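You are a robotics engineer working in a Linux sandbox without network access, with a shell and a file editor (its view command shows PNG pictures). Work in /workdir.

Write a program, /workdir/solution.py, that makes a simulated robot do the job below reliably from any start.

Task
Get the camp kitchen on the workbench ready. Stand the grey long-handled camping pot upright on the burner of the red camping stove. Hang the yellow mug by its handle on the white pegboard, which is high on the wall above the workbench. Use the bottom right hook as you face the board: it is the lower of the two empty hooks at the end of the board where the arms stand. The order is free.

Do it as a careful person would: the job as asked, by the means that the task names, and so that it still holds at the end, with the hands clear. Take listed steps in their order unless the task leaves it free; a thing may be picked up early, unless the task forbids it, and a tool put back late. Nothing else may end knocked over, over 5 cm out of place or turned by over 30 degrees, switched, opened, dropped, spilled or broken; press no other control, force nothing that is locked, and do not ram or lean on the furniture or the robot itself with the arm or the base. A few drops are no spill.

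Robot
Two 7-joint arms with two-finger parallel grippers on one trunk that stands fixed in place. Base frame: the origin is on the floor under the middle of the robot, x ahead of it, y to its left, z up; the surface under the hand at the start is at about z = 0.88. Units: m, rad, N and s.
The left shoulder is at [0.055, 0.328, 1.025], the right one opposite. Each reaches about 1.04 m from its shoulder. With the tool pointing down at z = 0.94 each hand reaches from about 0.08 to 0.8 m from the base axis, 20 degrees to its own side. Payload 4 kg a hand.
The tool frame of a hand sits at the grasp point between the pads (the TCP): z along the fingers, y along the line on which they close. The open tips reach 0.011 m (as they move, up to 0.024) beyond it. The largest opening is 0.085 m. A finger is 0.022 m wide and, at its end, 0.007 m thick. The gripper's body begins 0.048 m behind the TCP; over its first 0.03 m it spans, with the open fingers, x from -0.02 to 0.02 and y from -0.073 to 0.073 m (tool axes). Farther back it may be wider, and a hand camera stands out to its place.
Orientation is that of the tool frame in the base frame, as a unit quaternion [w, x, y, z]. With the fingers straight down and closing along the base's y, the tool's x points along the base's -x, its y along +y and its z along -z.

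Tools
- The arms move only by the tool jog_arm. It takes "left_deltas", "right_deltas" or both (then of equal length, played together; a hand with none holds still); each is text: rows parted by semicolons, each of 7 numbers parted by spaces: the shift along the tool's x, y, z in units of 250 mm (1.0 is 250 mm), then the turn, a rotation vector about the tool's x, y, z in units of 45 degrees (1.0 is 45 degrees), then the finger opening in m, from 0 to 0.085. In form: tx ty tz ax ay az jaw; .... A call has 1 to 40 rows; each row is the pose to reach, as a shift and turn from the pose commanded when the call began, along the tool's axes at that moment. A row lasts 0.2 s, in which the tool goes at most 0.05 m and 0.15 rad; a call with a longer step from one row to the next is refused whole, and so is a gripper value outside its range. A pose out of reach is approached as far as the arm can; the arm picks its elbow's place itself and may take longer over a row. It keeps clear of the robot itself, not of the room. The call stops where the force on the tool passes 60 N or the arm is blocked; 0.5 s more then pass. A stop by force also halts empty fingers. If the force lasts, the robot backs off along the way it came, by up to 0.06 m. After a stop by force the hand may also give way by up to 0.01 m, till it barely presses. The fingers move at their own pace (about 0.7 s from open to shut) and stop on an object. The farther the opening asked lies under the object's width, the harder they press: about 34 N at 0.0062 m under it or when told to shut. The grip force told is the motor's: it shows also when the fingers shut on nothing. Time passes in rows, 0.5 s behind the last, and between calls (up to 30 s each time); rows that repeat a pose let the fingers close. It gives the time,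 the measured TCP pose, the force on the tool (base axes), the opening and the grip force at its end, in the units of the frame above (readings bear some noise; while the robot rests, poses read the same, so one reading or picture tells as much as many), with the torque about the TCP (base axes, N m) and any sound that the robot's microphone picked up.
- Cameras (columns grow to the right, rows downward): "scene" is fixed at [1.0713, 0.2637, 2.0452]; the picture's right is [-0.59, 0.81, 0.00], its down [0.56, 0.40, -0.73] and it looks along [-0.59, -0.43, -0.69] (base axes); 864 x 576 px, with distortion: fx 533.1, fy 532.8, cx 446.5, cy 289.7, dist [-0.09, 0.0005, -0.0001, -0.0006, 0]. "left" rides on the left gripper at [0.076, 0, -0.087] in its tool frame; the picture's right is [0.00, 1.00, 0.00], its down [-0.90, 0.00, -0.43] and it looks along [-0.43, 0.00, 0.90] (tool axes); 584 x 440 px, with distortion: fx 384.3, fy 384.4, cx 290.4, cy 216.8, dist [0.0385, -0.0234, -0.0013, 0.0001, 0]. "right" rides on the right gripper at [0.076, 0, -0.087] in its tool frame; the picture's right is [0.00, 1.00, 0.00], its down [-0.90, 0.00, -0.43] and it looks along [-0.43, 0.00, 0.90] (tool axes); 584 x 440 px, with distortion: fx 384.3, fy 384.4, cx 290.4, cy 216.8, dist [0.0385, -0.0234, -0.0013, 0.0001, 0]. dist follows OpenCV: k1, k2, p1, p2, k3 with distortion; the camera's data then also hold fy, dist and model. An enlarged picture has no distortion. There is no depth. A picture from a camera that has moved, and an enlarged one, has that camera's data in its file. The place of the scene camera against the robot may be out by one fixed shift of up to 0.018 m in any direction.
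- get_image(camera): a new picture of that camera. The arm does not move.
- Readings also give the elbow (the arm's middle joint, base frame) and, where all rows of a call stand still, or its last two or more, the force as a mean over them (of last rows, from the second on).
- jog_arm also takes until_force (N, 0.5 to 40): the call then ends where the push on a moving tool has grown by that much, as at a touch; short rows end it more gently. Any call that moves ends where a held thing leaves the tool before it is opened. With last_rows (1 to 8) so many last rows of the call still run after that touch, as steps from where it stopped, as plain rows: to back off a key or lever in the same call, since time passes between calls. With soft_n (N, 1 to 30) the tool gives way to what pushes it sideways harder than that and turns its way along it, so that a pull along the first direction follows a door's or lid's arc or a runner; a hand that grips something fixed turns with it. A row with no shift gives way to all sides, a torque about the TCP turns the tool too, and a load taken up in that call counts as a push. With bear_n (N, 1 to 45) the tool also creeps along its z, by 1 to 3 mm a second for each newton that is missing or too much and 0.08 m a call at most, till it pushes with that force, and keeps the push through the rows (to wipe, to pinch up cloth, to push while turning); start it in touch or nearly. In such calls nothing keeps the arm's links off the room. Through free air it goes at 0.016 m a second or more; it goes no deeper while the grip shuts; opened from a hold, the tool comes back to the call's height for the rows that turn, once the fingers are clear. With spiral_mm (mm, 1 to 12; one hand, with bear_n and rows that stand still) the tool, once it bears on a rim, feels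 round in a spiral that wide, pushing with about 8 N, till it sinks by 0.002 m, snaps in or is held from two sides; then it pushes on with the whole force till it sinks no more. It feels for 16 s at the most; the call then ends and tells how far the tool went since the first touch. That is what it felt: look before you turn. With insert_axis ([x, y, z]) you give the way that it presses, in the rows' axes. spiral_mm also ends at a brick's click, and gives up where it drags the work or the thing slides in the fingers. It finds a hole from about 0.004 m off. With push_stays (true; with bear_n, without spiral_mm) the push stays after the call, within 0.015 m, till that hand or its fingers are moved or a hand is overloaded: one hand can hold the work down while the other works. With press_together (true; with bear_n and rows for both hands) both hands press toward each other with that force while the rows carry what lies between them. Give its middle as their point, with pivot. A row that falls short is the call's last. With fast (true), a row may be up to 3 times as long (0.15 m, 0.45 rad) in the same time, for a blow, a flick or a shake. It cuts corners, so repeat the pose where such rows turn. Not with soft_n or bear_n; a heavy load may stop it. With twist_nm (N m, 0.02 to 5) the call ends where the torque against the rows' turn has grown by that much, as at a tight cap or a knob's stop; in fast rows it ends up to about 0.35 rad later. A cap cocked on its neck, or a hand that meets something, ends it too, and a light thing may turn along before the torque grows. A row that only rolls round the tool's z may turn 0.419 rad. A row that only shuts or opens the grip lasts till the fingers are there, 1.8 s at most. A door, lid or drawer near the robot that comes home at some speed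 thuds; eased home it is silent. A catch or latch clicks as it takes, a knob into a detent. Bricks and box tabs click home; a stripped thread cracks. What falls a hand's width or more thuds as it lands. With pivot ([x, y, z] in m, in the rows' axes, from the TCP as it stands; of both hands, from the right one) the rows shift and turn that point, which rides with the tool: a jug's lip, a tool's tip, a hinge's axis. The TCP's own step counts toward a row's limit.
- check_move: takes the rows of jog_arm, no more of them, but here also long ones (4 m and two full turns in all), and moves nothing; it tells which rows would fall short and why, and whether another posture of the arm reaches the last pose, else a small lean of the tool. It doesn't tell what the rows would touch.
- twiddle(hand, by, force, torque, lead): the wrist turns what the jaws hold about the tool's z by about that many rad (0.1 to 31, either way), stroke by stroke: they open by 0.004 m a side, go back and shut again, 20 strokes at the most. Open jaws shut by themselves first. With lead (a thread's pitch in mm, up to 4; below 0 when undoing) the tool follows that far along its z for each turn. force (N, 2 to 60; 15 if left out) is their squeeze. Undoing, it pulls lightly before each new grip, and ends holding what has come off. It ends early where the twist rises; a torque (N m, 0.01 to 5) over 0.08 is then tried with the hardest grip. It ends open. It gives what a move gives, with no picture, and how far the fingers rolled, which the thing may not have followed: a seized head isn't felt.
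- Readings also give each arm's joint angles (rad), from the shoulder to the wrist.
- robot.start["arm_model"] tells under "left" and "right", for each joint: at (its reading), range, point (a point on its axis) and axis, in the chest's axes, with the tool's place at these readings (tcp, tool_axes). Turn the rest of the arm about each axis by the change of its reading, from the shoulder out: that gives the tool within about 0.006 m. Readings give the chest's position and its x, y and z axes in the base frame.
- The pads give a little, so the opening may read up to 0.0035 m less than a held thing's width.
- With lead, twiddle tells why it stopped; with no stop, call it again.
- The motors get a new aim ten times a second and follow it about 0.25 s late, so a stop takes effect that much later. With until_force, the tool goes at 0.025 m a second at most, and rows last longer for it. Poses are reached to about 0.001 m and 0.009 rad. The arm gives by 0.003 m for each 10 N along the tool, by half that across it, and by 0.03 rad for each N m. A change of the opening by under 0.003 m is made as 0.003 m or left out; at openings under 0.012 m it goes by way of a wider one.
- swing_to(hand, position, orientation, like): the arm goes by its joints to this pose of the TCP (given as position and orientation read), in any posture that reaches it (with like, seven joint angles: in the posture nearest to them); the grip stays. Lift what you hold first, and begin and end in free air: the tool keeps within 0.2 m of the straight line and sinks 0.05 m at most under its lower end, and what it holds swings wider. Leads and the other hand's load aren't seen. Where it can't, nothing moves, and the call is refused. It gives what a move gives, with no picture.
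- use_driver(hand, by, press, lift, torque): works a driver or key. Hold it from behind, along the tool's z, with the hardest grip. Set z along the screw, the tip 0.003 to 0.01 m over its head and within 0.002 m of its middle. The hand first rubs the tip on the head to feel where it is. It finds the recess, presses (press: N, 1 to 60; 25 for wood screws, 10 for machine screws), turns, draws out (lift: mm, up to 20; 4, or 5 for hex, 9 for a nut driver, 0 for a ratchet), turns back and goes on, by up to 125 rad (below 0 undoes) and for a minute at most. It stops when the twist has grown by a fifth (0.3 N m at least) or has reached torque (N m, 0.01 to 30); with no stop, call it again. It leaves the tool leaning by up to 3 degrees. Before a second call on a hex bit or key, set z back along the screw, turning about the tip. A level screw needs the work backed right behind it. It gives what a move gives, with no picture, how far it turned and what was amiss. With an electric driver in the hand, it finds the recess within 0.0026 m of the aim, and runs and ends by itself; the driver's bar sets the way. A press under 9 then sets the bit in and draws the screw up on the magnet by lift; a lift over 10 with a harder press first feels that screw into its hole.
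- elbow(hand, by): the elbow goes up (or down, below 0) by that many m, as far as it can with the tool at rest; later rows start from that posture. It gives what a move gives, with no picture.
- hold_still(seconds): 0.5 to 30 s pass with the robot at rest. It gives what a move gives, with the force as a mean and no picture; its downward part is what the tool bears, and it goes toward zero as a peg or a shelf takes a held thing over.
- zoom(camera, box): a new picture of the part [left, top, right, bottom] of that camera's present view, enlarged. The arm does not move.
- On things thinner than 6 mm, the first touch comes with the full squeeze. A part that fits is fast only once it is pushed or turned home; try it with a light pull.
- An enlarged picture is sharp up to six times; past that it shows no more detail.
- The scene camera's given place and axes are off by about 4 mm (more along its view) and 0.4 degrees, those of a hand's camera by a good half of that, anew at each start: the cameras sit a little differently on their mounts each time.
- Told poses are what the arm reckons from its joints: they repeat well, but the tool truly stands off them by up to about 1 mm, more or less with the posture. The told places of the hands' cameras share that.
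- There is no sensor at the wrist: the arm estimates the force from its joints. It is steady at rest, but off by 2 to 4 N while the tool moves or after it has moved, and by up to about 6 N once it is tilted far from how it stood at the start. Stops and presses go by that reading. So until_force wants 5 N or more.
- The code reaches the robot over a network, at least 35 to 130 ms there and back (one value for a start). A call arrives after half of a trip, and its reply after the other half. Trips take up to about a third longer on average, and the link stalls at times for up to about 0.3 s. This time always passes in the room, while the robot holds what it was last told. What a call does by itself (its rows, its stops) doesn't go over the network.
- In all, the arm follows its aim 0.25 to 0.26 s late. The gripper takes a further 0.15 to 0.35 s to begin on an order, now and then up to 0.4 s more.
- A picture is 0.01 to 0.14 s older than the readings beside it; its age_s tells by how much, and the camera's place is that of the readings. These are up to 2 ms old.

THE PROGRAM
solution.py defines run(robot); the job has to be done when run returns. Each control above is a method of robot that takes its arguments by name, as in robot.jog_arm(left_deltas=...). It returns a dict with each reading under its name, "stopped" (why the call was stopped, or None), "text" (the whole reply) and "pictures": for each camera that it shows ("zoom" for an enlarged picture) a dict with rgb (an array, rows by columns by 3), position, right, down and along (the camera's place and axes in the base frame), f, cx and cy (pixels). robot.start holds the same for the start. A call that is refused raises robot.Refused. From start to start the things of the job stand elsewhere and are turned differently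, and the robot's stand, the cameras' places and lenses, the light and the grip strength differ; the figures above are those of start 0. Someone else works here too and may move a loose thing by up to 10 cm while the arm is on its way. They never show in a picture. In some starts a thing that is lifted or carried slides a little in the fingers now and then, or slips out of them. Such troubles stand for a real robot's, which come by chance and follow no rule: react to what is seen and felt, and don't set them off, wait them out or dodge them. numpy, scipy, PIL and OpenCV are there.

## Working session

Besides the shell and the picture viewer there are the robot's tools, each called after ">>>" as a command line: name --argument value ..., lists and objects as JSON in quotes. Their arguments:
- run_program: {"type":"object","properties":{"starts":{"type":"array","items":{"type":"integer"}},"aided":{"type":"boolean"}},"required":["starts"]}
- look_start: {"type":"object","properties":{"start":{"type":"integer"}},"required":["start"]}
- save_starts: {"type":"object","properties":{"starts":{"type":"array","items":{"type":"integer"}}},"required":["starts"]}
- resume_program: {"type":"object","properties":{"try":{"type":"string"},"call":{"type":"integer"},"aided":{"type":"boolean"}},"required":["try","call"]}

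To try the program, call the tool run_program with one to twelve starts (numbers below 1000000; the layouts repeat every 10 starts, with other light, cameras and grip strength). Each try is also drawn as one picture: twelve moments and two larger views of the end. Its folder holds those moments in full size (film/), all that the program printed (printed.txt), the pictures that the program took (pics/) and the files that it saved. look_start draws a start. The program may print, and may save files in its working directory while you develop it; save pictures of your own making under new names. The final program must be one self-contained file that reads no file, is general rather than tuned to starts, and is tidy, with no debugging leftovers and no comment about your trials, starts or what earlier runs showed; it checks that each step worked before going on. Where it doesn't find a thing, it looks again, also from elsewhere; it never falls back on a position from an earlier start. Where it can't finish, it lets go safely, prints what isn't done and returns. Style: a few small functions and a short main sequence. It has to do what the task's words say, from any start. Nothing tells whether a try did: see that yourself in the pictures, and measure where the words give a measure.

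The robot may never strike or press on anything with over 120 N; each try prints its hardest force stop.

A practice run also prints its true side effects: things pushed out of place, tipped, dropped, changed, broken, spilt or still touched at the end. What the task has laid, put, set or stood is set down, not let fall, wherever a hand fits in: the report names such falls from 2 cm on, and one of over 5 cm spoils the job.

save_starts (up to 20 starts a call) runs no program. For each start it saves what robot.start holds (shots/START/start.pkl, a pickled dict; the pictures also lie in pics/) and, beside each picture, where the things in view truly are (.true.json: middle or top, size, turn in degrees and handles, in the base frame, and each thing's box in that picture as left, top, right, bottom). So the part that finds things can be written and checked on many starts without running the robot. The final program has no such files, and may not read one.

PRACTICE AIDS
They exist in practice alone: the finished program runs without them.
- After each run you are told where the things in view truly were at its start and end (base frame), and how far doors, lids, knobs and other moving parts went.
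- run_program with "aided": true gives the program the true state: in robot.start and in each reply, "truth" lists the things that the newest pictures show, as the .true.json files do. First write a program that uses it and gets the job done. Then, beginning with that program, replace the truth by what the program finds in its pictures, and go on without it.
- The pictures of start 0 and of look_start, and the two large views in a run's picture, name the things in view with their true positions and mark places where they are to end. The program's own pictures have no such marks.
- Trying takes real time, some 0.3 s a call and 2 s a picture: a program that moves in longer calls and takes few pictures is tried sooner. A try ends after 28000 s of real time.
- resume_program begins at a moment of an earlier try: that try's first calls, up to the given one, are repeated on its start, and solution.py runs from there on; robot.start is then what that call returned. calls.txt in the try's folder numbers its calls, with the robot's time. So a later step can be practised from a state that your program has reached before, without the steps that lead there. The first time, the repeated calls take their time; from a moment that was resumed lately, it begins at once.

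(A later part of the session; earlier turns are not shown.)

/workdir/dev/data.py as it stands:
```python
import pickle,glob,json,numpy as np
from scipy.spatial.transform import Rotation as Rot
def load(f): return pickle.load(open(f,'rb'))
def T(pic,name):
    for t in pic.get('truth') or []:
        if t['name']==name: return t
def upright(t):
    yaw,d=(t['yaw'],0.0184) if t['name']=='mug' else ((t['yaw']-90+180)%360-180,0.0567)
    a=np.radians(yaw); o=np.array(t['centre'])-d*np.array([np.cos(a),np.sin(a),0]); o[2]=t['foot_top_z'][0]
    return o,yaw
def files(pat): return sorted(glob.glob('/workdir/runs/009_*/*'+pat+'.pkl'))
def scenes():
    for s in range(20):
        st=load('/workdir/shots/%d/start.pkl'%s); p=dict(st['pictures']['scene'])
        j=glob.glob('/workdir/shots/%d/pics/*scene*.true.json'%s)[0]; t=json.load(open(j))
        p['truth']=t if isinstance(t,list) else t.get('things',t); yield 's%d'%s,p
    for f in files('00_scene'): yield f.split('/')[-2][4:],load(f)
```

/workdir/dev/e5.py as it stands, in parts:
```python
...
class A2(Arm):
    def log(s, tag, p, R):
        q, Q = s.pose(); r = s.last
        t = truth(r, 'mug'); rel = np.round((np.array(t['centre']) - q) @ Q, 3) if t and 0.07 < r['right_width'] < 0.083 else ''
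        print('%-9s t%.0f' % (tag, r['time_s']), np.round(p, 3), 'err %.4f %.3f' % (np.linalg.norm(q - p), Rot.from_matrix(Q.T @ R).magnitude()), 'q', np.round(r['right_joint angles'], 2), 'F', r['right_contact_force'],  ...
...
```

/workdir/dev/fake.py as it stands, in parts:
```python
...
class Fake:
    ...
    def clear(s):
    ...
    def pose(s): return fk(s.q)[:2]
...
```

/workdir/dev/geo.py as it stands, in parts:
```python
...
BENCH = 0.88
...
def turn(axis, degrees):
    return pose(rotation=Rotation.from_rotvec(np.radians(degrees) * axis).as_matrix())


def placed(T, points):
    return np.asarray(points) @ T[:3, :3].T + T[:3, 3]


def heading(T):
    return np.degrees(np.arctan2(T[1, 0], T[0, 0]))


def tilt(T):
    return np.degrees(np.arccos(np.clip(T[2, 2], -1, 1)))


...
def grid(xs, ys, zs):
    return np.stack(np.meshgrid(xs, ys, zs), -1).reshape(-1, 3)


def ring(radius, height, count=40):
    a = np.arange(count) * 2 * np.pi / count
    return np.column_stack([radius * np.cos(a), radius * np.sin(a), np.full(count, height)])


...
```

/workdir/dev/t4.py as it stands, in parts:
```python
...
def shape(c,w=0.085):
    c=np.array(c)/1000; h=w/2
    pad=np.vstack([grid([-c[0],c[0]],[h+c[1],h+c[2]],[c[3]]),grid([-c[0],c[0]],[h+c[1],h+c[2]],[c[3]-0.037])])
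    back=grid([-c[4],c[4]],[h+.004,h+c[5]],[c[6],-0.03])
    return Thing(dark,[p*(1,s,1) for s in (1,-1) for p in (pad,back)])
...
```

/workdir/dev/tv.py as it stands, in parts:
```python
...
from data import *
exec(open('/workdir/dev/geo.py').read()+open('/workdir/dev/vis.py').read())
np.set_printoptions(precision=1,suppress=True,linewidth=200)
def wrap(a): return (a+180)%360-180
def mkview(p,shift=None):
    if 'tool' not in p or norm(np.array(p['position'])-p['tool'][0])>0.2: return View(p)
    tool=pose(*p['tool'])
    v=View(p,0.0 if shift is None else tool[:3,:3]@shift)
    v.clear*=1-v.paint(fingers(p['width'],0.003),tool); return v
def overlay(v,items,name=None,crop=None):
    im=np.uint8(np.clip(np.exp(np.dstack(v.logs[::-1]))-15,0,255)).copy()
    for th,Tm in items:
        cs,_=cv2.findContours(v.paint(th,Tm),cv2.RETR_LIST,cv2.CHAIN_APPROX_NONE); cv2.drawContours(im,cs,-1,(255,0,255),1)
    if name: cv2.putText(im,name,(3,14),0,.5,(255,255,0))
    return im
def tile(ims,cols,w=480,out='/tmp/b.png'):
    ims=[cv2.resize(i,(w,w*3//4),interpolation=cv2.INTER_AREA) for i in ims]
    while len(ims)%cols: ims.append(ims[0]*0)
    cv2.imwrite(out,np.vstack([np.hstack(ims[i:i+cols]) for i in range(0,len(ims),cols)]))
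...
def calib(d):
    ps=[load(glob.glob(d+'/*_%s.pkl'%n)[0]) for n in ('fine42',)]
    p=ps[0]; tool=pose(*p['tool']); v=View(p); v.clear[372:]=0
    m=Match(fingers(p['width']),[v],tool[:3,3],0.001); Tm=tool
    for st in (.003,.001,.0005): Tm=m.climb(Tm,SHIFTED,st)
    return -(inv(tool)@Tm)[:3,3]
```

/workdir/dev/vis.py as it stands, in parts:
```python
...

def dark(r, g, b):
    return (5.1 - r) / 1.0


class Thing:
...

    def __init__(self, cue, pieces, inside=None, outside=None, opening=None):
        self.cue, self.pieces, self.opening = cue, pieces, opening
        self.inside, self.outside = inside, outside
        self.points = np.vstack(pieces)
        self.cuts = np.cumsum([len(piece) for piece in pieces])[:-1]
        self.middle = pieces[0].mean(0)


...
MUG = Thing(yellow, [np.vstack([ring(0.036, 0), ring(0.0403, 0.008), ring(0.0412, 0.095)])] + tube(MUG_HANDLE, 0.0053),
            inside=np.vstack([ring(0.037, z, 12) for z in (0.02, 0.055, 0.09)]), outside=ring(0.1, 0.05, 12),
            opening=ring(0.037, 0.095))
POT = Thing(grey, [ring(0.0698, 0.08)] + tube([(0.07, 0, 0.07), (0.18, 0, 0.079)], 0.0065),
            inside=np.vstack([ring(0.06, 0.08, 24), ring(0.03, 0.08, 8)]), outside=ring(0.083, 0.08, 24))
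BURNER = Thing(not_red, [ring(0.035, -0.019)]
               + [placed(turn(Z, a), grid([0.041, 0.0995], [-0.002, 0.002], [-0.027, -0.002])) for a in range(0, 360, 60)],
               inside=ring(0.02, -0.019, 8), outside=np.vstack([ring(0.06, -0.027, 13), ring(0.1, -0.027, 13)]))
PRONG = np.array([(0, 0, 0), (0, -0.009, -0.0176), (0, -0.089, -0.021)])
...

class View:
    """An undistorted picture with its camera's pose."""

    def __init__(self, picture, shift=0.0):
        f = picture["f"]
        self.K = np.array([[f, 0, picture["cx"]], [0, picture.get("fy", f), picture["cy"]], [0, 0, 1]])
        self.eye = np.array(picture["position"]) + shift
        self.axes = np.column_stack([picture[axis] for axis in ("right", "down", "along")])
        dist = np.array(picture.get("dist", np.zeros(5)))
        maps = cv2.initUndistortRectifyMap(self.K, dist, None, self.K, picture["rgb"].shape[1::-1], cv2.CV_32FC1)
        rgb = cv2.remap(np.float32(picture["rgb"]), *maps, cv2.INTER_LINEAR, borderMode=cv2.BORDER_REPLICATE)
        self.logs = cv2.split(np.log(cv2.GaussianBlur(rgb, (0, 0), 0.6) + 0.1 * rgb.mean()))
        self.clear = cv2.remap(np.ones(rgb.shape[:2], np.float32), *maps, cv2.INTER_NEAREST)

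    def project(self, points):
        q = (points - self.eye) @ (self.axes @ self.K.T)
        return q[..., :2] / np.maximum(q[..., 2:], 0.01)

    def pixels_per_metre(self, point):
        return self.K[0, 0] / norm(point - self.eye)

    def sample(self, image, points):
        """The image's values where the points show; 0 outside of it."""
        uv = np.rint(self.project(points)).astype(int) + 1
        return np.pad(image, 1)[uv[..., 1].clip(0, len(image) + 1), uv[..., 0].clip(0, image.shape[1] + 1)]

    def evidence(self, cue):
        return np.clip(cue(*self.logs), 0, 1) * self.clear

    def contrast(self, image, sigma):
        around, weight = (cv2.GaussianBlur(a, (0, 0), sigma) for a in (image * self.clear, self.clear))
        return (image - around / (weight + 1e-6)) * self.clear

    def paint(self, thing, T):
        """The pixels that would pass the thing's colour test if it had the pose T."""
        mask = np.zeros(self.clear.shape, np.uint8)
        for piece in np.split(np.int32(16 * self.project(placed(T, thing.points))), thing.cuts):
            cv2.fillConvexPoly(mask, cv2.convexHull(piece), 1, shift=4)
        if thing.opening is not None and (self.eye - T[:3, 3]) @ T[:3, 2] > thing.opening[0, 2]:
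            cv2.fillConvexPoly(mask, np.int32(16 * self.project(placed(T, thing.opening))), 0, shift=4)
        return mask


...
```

```bash
cd /workdir; python3 - <<'E'
import pickle,glob
for s in (23,33,37):
    prev={}
    for f in sorted(glob.glob('/workdir/runs/009_start%d/*.pkl'%s)):
        for t in pickle.load(open(f,'rb'))['truth'] or []:
            if 'seltzer' in t['name'] or (t['name']=='mug' and s!=37):
                k=(tuple(round(c,2) for c in t['centre']),t['tilt'])
                if k not in prev: prev[k]=1; print(s,f.split('/')[-1],t['name'][-6:],k)
E
grep -n -A1 "STOP" runs/009_start33/printed.txt | cut -c1-600 | tail -4;  grep  "STOP" runs/009_start22/printed.txt | cut -c150-900 | tail -1; tail -5 runs/009_start33/calls.txt | cut -c1-200
```

```text
23 00_scene.pkl mug ((0.83, -0.14, 0.94), 0)
23 00_scene.pkl er can ((0.63, -0.16, 0.94), 0)
23 01_home.pkl er can ((0.63, -0.08, 0.94), 0)
23 23_mug_lift.pkl mug ((0.83, -0.14, 0.95), 0)
23 24_mug_up.pkl mug ((0.75, -0.18, 0.94), 62)
23 25_mug_carried.pkl mug ((0.71, -0.21, 0.91), 89)
23 25_mug_carried.pkl er can ((0.57, -0.12, 0.94), 0)
23 25_mug_carried.pkl er can ((0.63, -0.07, 0.94), 0)
33 00_scene.pkl mug ((0.83, -0.14, 0.94), 0)
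33 00_scene.pkl er can ((0.63, -0.16, 0.94), 0)
33 01_home.pkl er can ((0.63, -0.08, 0.94), 0)
33 23_mug_lift.pkl mug ((0.83, -0.14, 0.96), 0)
33 24_mug_up.pkl mug ((0.78, -0.14, 1.09), 0)
33 25_mug_carried.pkl mug ((0.79, -0.07, 0.92), 89)
33 25_mug_carried.pkl er can ((0.53, -0.15, 0.91), 90)
33 27_mug_put.pkl er can ((0.53, -0.13, 0.91), 90)
37 00_scene.pkl er can ((0.63, -0.21, 0.94), 0)
37 00_scene.pkl er can ((0.63, -0.13, 0.94), 0)
23-   snap 10 pot_touch  pot [0.592, -0.363, 1.036] y150.0 t5 mug [0.83, -0.139, 0.936] y-90.0 t0
--
62:carry     t84 [ 0.619 -0.139  1.119] err 0.0785 0.112 q [-1.95 -0.8  -1.86  1.18 -0.23  0.91 -0.67] F [0.9, 1.9, 0.8] w 0.0604  pot [0.591, -0.361, 1.026] y150.0 t0 mug [0.784, -0.065, 0.927] y-69.0 t89  STOP stopped (right hand): the held thing left the tool; the commanded pose is now the measured one
63-carry     t88 [ 0.459 -0.158  1.115] err 0.0007 0.004 q [-0.97 -0.61 -0.99  2.12 -0.87  0.58  0.48] F [-0.1, 4.3, 0.8] w 0.0  pot [0.591, -0.361, 1.026] y150.0 t0 mug [0.785, -0.072, 0.919] y-79.0 t89  
, 1.026] y150.0 t0 mug [0.411, -0.269, 0.927] y-55.0 t43  STOP stopped in row 4 (right hand): the held thing left the tool; the commanded pose is now the measured one
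65 95.1 s jog_arm
66 97.5 s jog_arm
67 97.5 s get_image
68 97.6 s get_image
69 97.7 s get_image
```

```bash
cd /workdir; grep -n -i "cam\|hand" dev/fake.py | head -12; python3 - <<'E'
import pickle,cv2,numpy as np,glob
exec(open('/workdir/dev/tv.py').read())
ims=[]
for f in ['009_start21/00_scene.pkl','009_start24/00_scene.pkl','009_start33/28_fail_scene.pkl','009_start26/00_scene.pkl']:
    p=load('runs/'+f); v=View(p)
    tool=pose([0.3739,0.3358,1.1298],np.diag([-1,1,-1.]))
    c=v.project(tool[:3,3]+[0,0,.09]); im=overlay(v,[])
    S=5; sub=cv2.resize(cv2.getRectSubPix(im,(128,96),tuple(map(float,c))),None,fx=S,fy=S,interpolation=cv2.INTER_CUBIC)
    for P,col in (([0,0,0],(0,0,255)),([.076,0,-.087],(0,255,0)),([0,0,-.1],(255,0,0)),([0,0,-.2],(255,0,0)),([.1,.045,-.087],(0,255,255)),([.1,-.045,-.087],(0,255,255))):
        u=(v.project(placed(tool,P))-c+[64,48])*S; cv2.circle(sub,tuple(u.astype(int)),3,col,-1)
    ims.append(sub)
tile(ims,4)
E
```

```text
15:        out.append(('cam',x+np.array([[0.076,y,-0.10] for y in (-0.025,0,0.025)])@Q.T,0.018))
```

View /tmp/b.png

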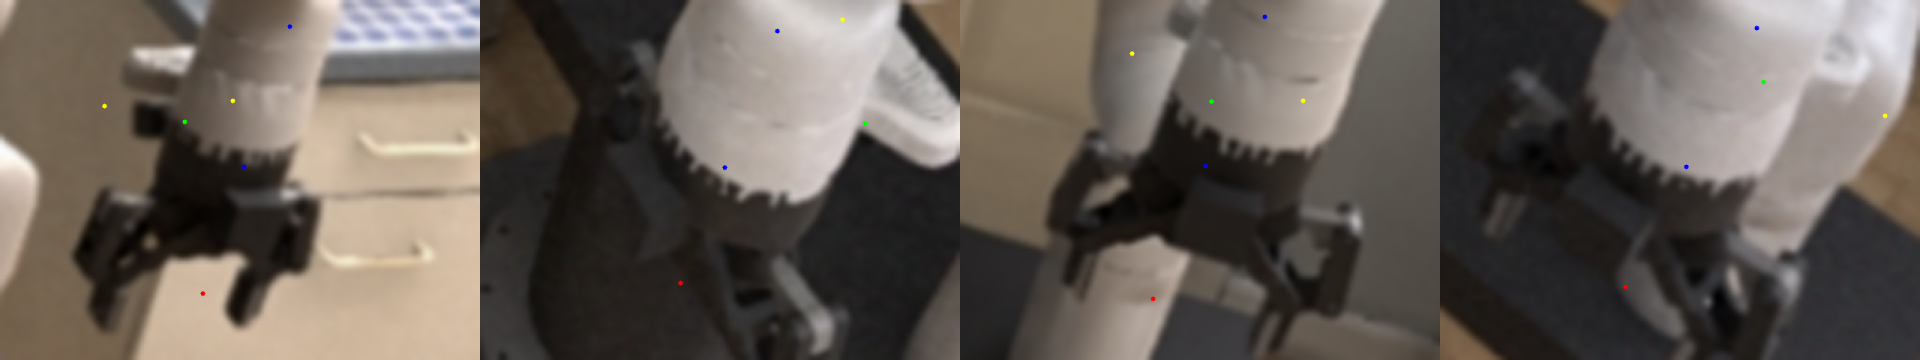

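```bash
cd /workdir; python3 - <<'E'
s=open('dev/vis.py').read()
a=s.index('class View:')
s=s[:a]+'''class View:
    """An undistorted picture, placed in the frame that `frame_change` takes the base frame to."""

    def __init__(self, picture, frame_change=pose()):
        f = picture["f"]
        self.K = np.array([[f, 0, picture["cx"]], [0, picture.get("fy", f), picture["cy"]], [0, 0, 1]])
        self.eye = placed(frame_change, picture["position"])
        self.axes = frame_change[:3, :3] @ np.column_stack([picture[axis] for axis in ("right", "down", "along")])
        dist = np.array(picture.get("dist", np.zeros(5)))
        maps = cv2.initUndistortRectifyMap(self.K, dist, None, self.K, picture["rgb"].shape[1::-1], cv2.CV_32FC1)
        rgb = cv2.remap(np.float32(picture["rgb"]), *maps, cv2.INTER_LINEAR, borderMode=cv2.BORDER_REPLICATE)
        self.logs = cv2.split(np.log(cv2.GaussianBlur(rgb, (0, 0), 0.6) + 0.1 * rgb.mean()))
        self.clear = cv2.remap(np.ones(rgb.shape[:2], np.float32), *maps, cv2.INTER_NEAREST)

    def project(self, points):
        q = (points - self.eye) @ (self.axes @ self.K.T)
        return q[..., :2] / np.maximum(q[..., 2:], 0.01)

    def pixels_per_metre(self, point):
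        return self.K[0, 0] / norm(point - self.eye)

    def sample(self, image, points):
        """The image's values where the points show; 0 outside of it."""
        u, v = np.rint(self.project(points)).astype(int).T
        rows, columns = image.shape
        return image[v % rows, u % columns] * ((u >= 0) & (u < columns) & (v >= 0) & (v < rows))

    def evidence(self, cue):
        return np.clip(cue(*self.logs), 0, 1) * self.clear

    def contrast(self, image, sigma):
        around, weight = (cv2.GaussianBlur(a, (0, 0), sigma) for a in (image * self.clear, self.clear))
        return (image - around / (weight + 1e-6)) * self.clear

    def paint(self, thing, T):
        """The pixels that would pass the thing's colour test if it had the pose T."""
        mask = np.zeros(self.clear.shape, np.uint8)
        for piece in np.split(np.int32(16 * self.project(placed(T, thing.points))), thing.cuts):
            cv2.fillConvexPoly(mask, cv2.convexHull(piece), 1, shift=4)
        if thing.opening is not None and (self.eye - T[:3, 3]) @ T[:3, 2] > thing.opening[0, 2]:
            cv2.fillConvexPoly(mask, np.int32(16 * self.project(placed(T, thing.opening))), 0, shift=4)
        return mask

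    def without(self, thing, T):
        """Leaves out of account what a known thing covers."""
        self.clear *= 1 - self.paint(thing, T)
        return self


class Match:
    """How well a thing's outline agrees with some views, for edges about `width` m wide."""

    def __init__(self, thing, views, near, width):
        self.thing, self.views = thing, views
        self.scales = [view.pixels_per_metre(near) for view in views]
        self.sigmas = [max(width * scale, 2.5) for scale in self.scales]
        self.edges = [view.contrast(view.evidence(thing.cue), sigma) for view, sigma in zip(views, self.sigmas)]

    def score(self, T):
        masks = [view.paint(self.thing, T) for view in self.views]
        return sum(cv2.mean(edge, mask)[0] * cv2.countNonZero(mask) / (scale * sigma)
                   for edge, mask, scale, sigma in zip(self.edges, masks, self.scales, self.sigmas))

    def quality(self, T):
        """1 for a sharp, perfect match of the outline, about 0 for none."""
        ideal = sum(abs(view.contrast(np.float32(view.paint(self.thing, T)), sigma)).sum() / (scale * sigma)
                    for view, scale, sigma in zip(self.views, self.scales, self.sigmas))
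        return 2 * self.score(T) / (ideal + 0.02)

    def spin(self, T):
        """The best turn of the thing about its own axis."""
        return max((T @ turn(Z, degrees) for degrees in range(0, 360, 4)), key=self.score)

    def climb(self, T, free, step):
        """The best pose near T; `free` picks from the shifts along x, y, z and the turns about them."""
        middle = placed(T, self.thing.middle)

        def nudged(values):
            move = np.zeros(6)
            move[free] = values
            return pose(middle + move[:3], Rotation.from_rotvec(move[3:] / 0.1).as_matrix()) @ pose(-middle) @ T

        start = np.zeros(len(free))
        options = dict(initial_simplex=np.vstack([start, step * np.eye(len(free))]), xatol=abs(step) / 20, fatol=1)
        return nudged(minimize(lambda values: -self.score(nudged(values)), start, method="Nelder-Mead", options=options).x)


SLID, SLID_AND_TURNED, SHIFTED, UPRIGHT, ANYHOW = [0, 1], [0, 1, 5], [0, 1, 2], [0, 1, 2, 5], [0, 1, 2, 3, 4, 5]


def likely_places(thing, views, places, count):
    """The few places, well apart, where the thing's colour stands out most."""
    score = np.zeros(len(places))
    for view in views:
        image = cv2.GaussianBlur(view.evidence(thing.cue), (0, 0), 1)
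        for points, sign in ((thing.inside, 1), (thing.outside, -1)):
            for point in points:
                score += sign * view.sample(image, places + point) / len(points)
    for _ in range(count):
        best = places[score.argmax()]
        score[norm(places - best, axis=1) < 0.04] = -np.inf
        yield best


def refine(thing, views, T, free, widths=(0.008, 0.003)):
    """A close fit from a fair guess, and its quality."""
    for width in widths:
        match = Match(thing, views, T[:3, 3], width)
        for step in (width, -width, width / 2):
            T = match.climb(T, free, step)
    return T, match.quality(T)


def search(thing, view, stances, free):
    """The best fit of a thing anywhere over the bench, starting from these stances, and its quality."""
    places = grid(np.arange(0.15, 1.05, 0.008), np.arange(-0.7, 0.3, 0.008), thing.heights)
    fits = []
    for place in likely_places(thing, [view], places, 2):
        rough, close = (Match(thing, [view], place, width) for width in (0.015, 0.006))
        poses = [rough.climb(rough.spin(pose(place) @ stance), SLID_AND_TURNED, 0.015) for stance in stances]
        poses = [close.climb(close.spin(close.climb(T, free, 0.008)), free, 0.006) for T in poses]
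        fits.append(refine(thing, [view], close.spin(max(poses, key=close.score)), free, (0.003,)))
    return max(fits, key=lambda fit: fit[1])


def recognise(thing, view):
    """A thing's pose and the fit's quality; it counts as standing unless a fallen pose fits clearly better."""
    standing = search(thing, view, [pose()], UPRIGHT)
    fallen = search(thing, view, [pose()] + thing.falls, ANYHOW) if thing.falls else standing
    return fallen if tilt(fallen[0]) > 8 and fallen[1] > 1.1 * standing[1] else standing
'''
s=s.replace('''    def __init__(self, cue, pieces, inside=None, outside=None, opening=None):
        self.cue, self.pieces, self.opening = cue, pieces, opening
        self.inside, self.outside = inside, outside
''','''    def __init__(self, cue, pieces, inside=None, outside=None, opening=None, heights=(BENCH,), falls=()):
        self.cue, self.opening = cue, opening
        self.inside, self.outside = inside, outside  # sample points for a quick search
        self.heights, self.falls = heights, list(falls)  # where its origin may be, and how it may lie
''')
s=s.replace("""            opening=ring(0.037, 0.095))""","""            opening=ring(0.037, 0.095),
            falls=[pose(0.095 * Z) @ turn(X, 180)]
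            + [pose(0.041 * Z) @ turn(Z, a) @ turn(Y, 90) @ pose(-0.048 * Z) for a in range(0, 360, 45)])""")
s=s.replace("outside=ring(0.083, 0.08, 24))","""outside=ring(0.083, 0.08, 24),
            heights=(BENCH, BENCH + 0.05, BENCH + 0.1),
            falls=[turn(Z, a) @ pose(0.03 * Z) @ turn(Y, 35) for a in range(0, 360, 90)])""")
s=s.replace("ring(0.1, -0.027, 13)]))","ring(0.1, -0.027, 13)]),\n               heights=(BENCH + 0.103,))")
s=s.replace('''def dark(r, g, b):''','''def wood(r, g, b):
    return np.float32((abs(r - g - 0.24) < 0.16) & (abs(g - b - 0.38) < 0.22) & (r > 4.6))


def dark(r, g, b):''')
open('dev/vis.py','w').write(s)
s=open('dev/tv.py').read()
s=s.replace("v=View(p,0.0 if shift is None else tool[:3,:3]@shift)","v=View(p,pose() if shift is None else pose(tool[:3,:3]@shift))")
open('dev/tv.py','w').write(s)
E
cat > dev/t8.py <<'E'
exec(open('/workdir/dev/tv.py').read())
runs=sorted(glob.glob('/workdir/runs/009_*')); res={}; t0=time.time()
for d in runs[int(sys.argv[1])::2]:
    sh=calib(d)
    for pat,th,name in (('home',POT,'camping pot'),('pot_hi',POT,'camping pot'),('pot_done',POT,'camping pot'),('burner',BURNER,'butane table stove trivet'),('mug_far',MUG,'mug'),('mug_hi',MUG,'mug'),('mug_top',MUG,'mug'),('burner',MUG,None),('mug_top',POT,None),('mug_hi',BURNER,None)):
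        fs=sorted(glob.glob(d+'/*_%s.pkl'%pat))
        if not fs: continue
        p=load(fs[0]); t=T(p,name); v=mkview(p,sh); t1=time.time()
        Tm,q=recognise(th,v)
        if t is None: res.setdefault(pat+' none',[]).append([0,0,0,0,0,q*10,time.time()-t1]); continue
        o,y=upright(t) if 'centre' in t else (np.array(t['top']),heading(Tm))
        res.setdefault(pat,[]).append([*(Tm[:3,3]-o)*1000,wrap(heading(Tm)-y),tilt(Tm),q*10,time.time()-t1])
for k in sorted(res):
    a=np.array(res[k]); print('%-14s'%k,len(a),'mean',a.mean(0),'max',abs(a).max(0)[:6],'qmin %.2f'%(a[:,5].min()/10))
E
export OMP_NUM_THREADS=1 OPENBLAS_NUM_THREADS=1; (python3 dev/t8.py 0 > /tmp/o0 &  python3 dev/t8.py 1 > /tmp/o1; wait); cat /tmp/o0 /tmp/o1
```

```text
burner         6 mean [ 0.8 -0.5  0.3  0.   0.   5.9  0.4] max [1.3 1.2 1.6 0.  0.  6.2] qmin 0.56
burner none    6 mean [0.  0.  0.  0.  0.  0.3 2.4] max [0.  0.  0.  0.  0.  0.5] qmin 0.02
home           6 mean [ 0.1 -0.7 -1.3  0.3  0.   4.6  1.6] max [1.5 1.7 3.1 1.  0.  5.5] qmin 0.38
mug_far        6 mean [ 3.5 -0.7 -3.1  0.6  0.   3.5  2.4] max [4.4 2.6 4.8 1.3 0.  4.3] qmin 0.22
mug_hi         6 mean [ 0.8 -0.5 -0.4  1.3  0.   4.9  2.7] max [1.8 1.9 1.6 1.6 0.  5.6] qmin 0.40
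mug_hi none    6 mean [0.  0.  0.  0.  0.  0.2 0.4] max [0.  0.  0.  0.  0.  0.4] qmin 0.00
mug_top        5 mean [0.5 0.2 0.1 0.1 0.  5.2 2.6] max [0.8 1.  1.6 0.4 0.  5.8] qmin 0.44
mug_top none   5 mean [0.  0.  0.  0.  0.  2.1 1.6] max [0.  0.  0.  0.  0.  2.4] qmin 0.16
pot_done       6 mean [ 0.7 -0.5 -0.2 -0.   0.   5.9  1.8] max [1.4 1.  1.2 0.2 0.  6.1] qmin 0.56
pot_hi         6 mean [-0.2 -1.3 -0.4  0.2  0.   4.8  1.6] max [1.1 2.  1.6 0.6 0.  5.3] qmin 0.40
burner         6 mean [ 0.8 -0.2 -0.1  0.   0.   6.   0.3] max [1.8 1.3 1.1 0.  0.  6.5] qmin 0.57
burner none    6 mean [0.  0.  0.  0.  0.  0.4 2.5] max [0.  0.  0.  0.  0.  0.5] qmin 0.03
home           6 mean [-0.1  0.  -1.1  0.8  0.   4.5  1.6] max [1.3 1.3 2.4 1.4 0.  4.8] qmin 0.41
mug_far        6 mean [ 4.2  0.1 -3.3  1.4  0.   4.3  2.4] max [8.7 2.  6.7 2.  0.  4.6] qmin 0.35
mug_hi         6 mean [1.  0.2 0.2 1.8 0.  5.4 2.7] max [1.8 0.9 1.9 2.2 0.  5.6] qmin 0.49
mug_hi none    6 mean [0.  0.  0.  0.  0.  0.2 0.3] max [0.  0.  0.  0.  0.  0.2] qmin 0.00
mug_top        5 mean [ 0.5  0.2 -0.1  0.1  0.   5.8  2.6] max [1.1 1.2 0.5 0.7 0.  6.2] qmin 0.54
mug_top none   5 mean [0.  0.  0.  0.  0.  2.  1.6] max [0.  0.  0.  0.  0.  2.4] qmin 0.13
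pot_done       6 mean [-0.   0.  -0.3 -0.   0.   5.9  1.9] max [1.5 0.9 1.5 0.6 0.  6.4] qmin 0.45
pot_hi         6 mean [-0.  -0.6 -0.6  0.4  0.   4.4  1.7] max [1.1 1.4 2.1 1.2 0.  4.9] qmin 0.37
```

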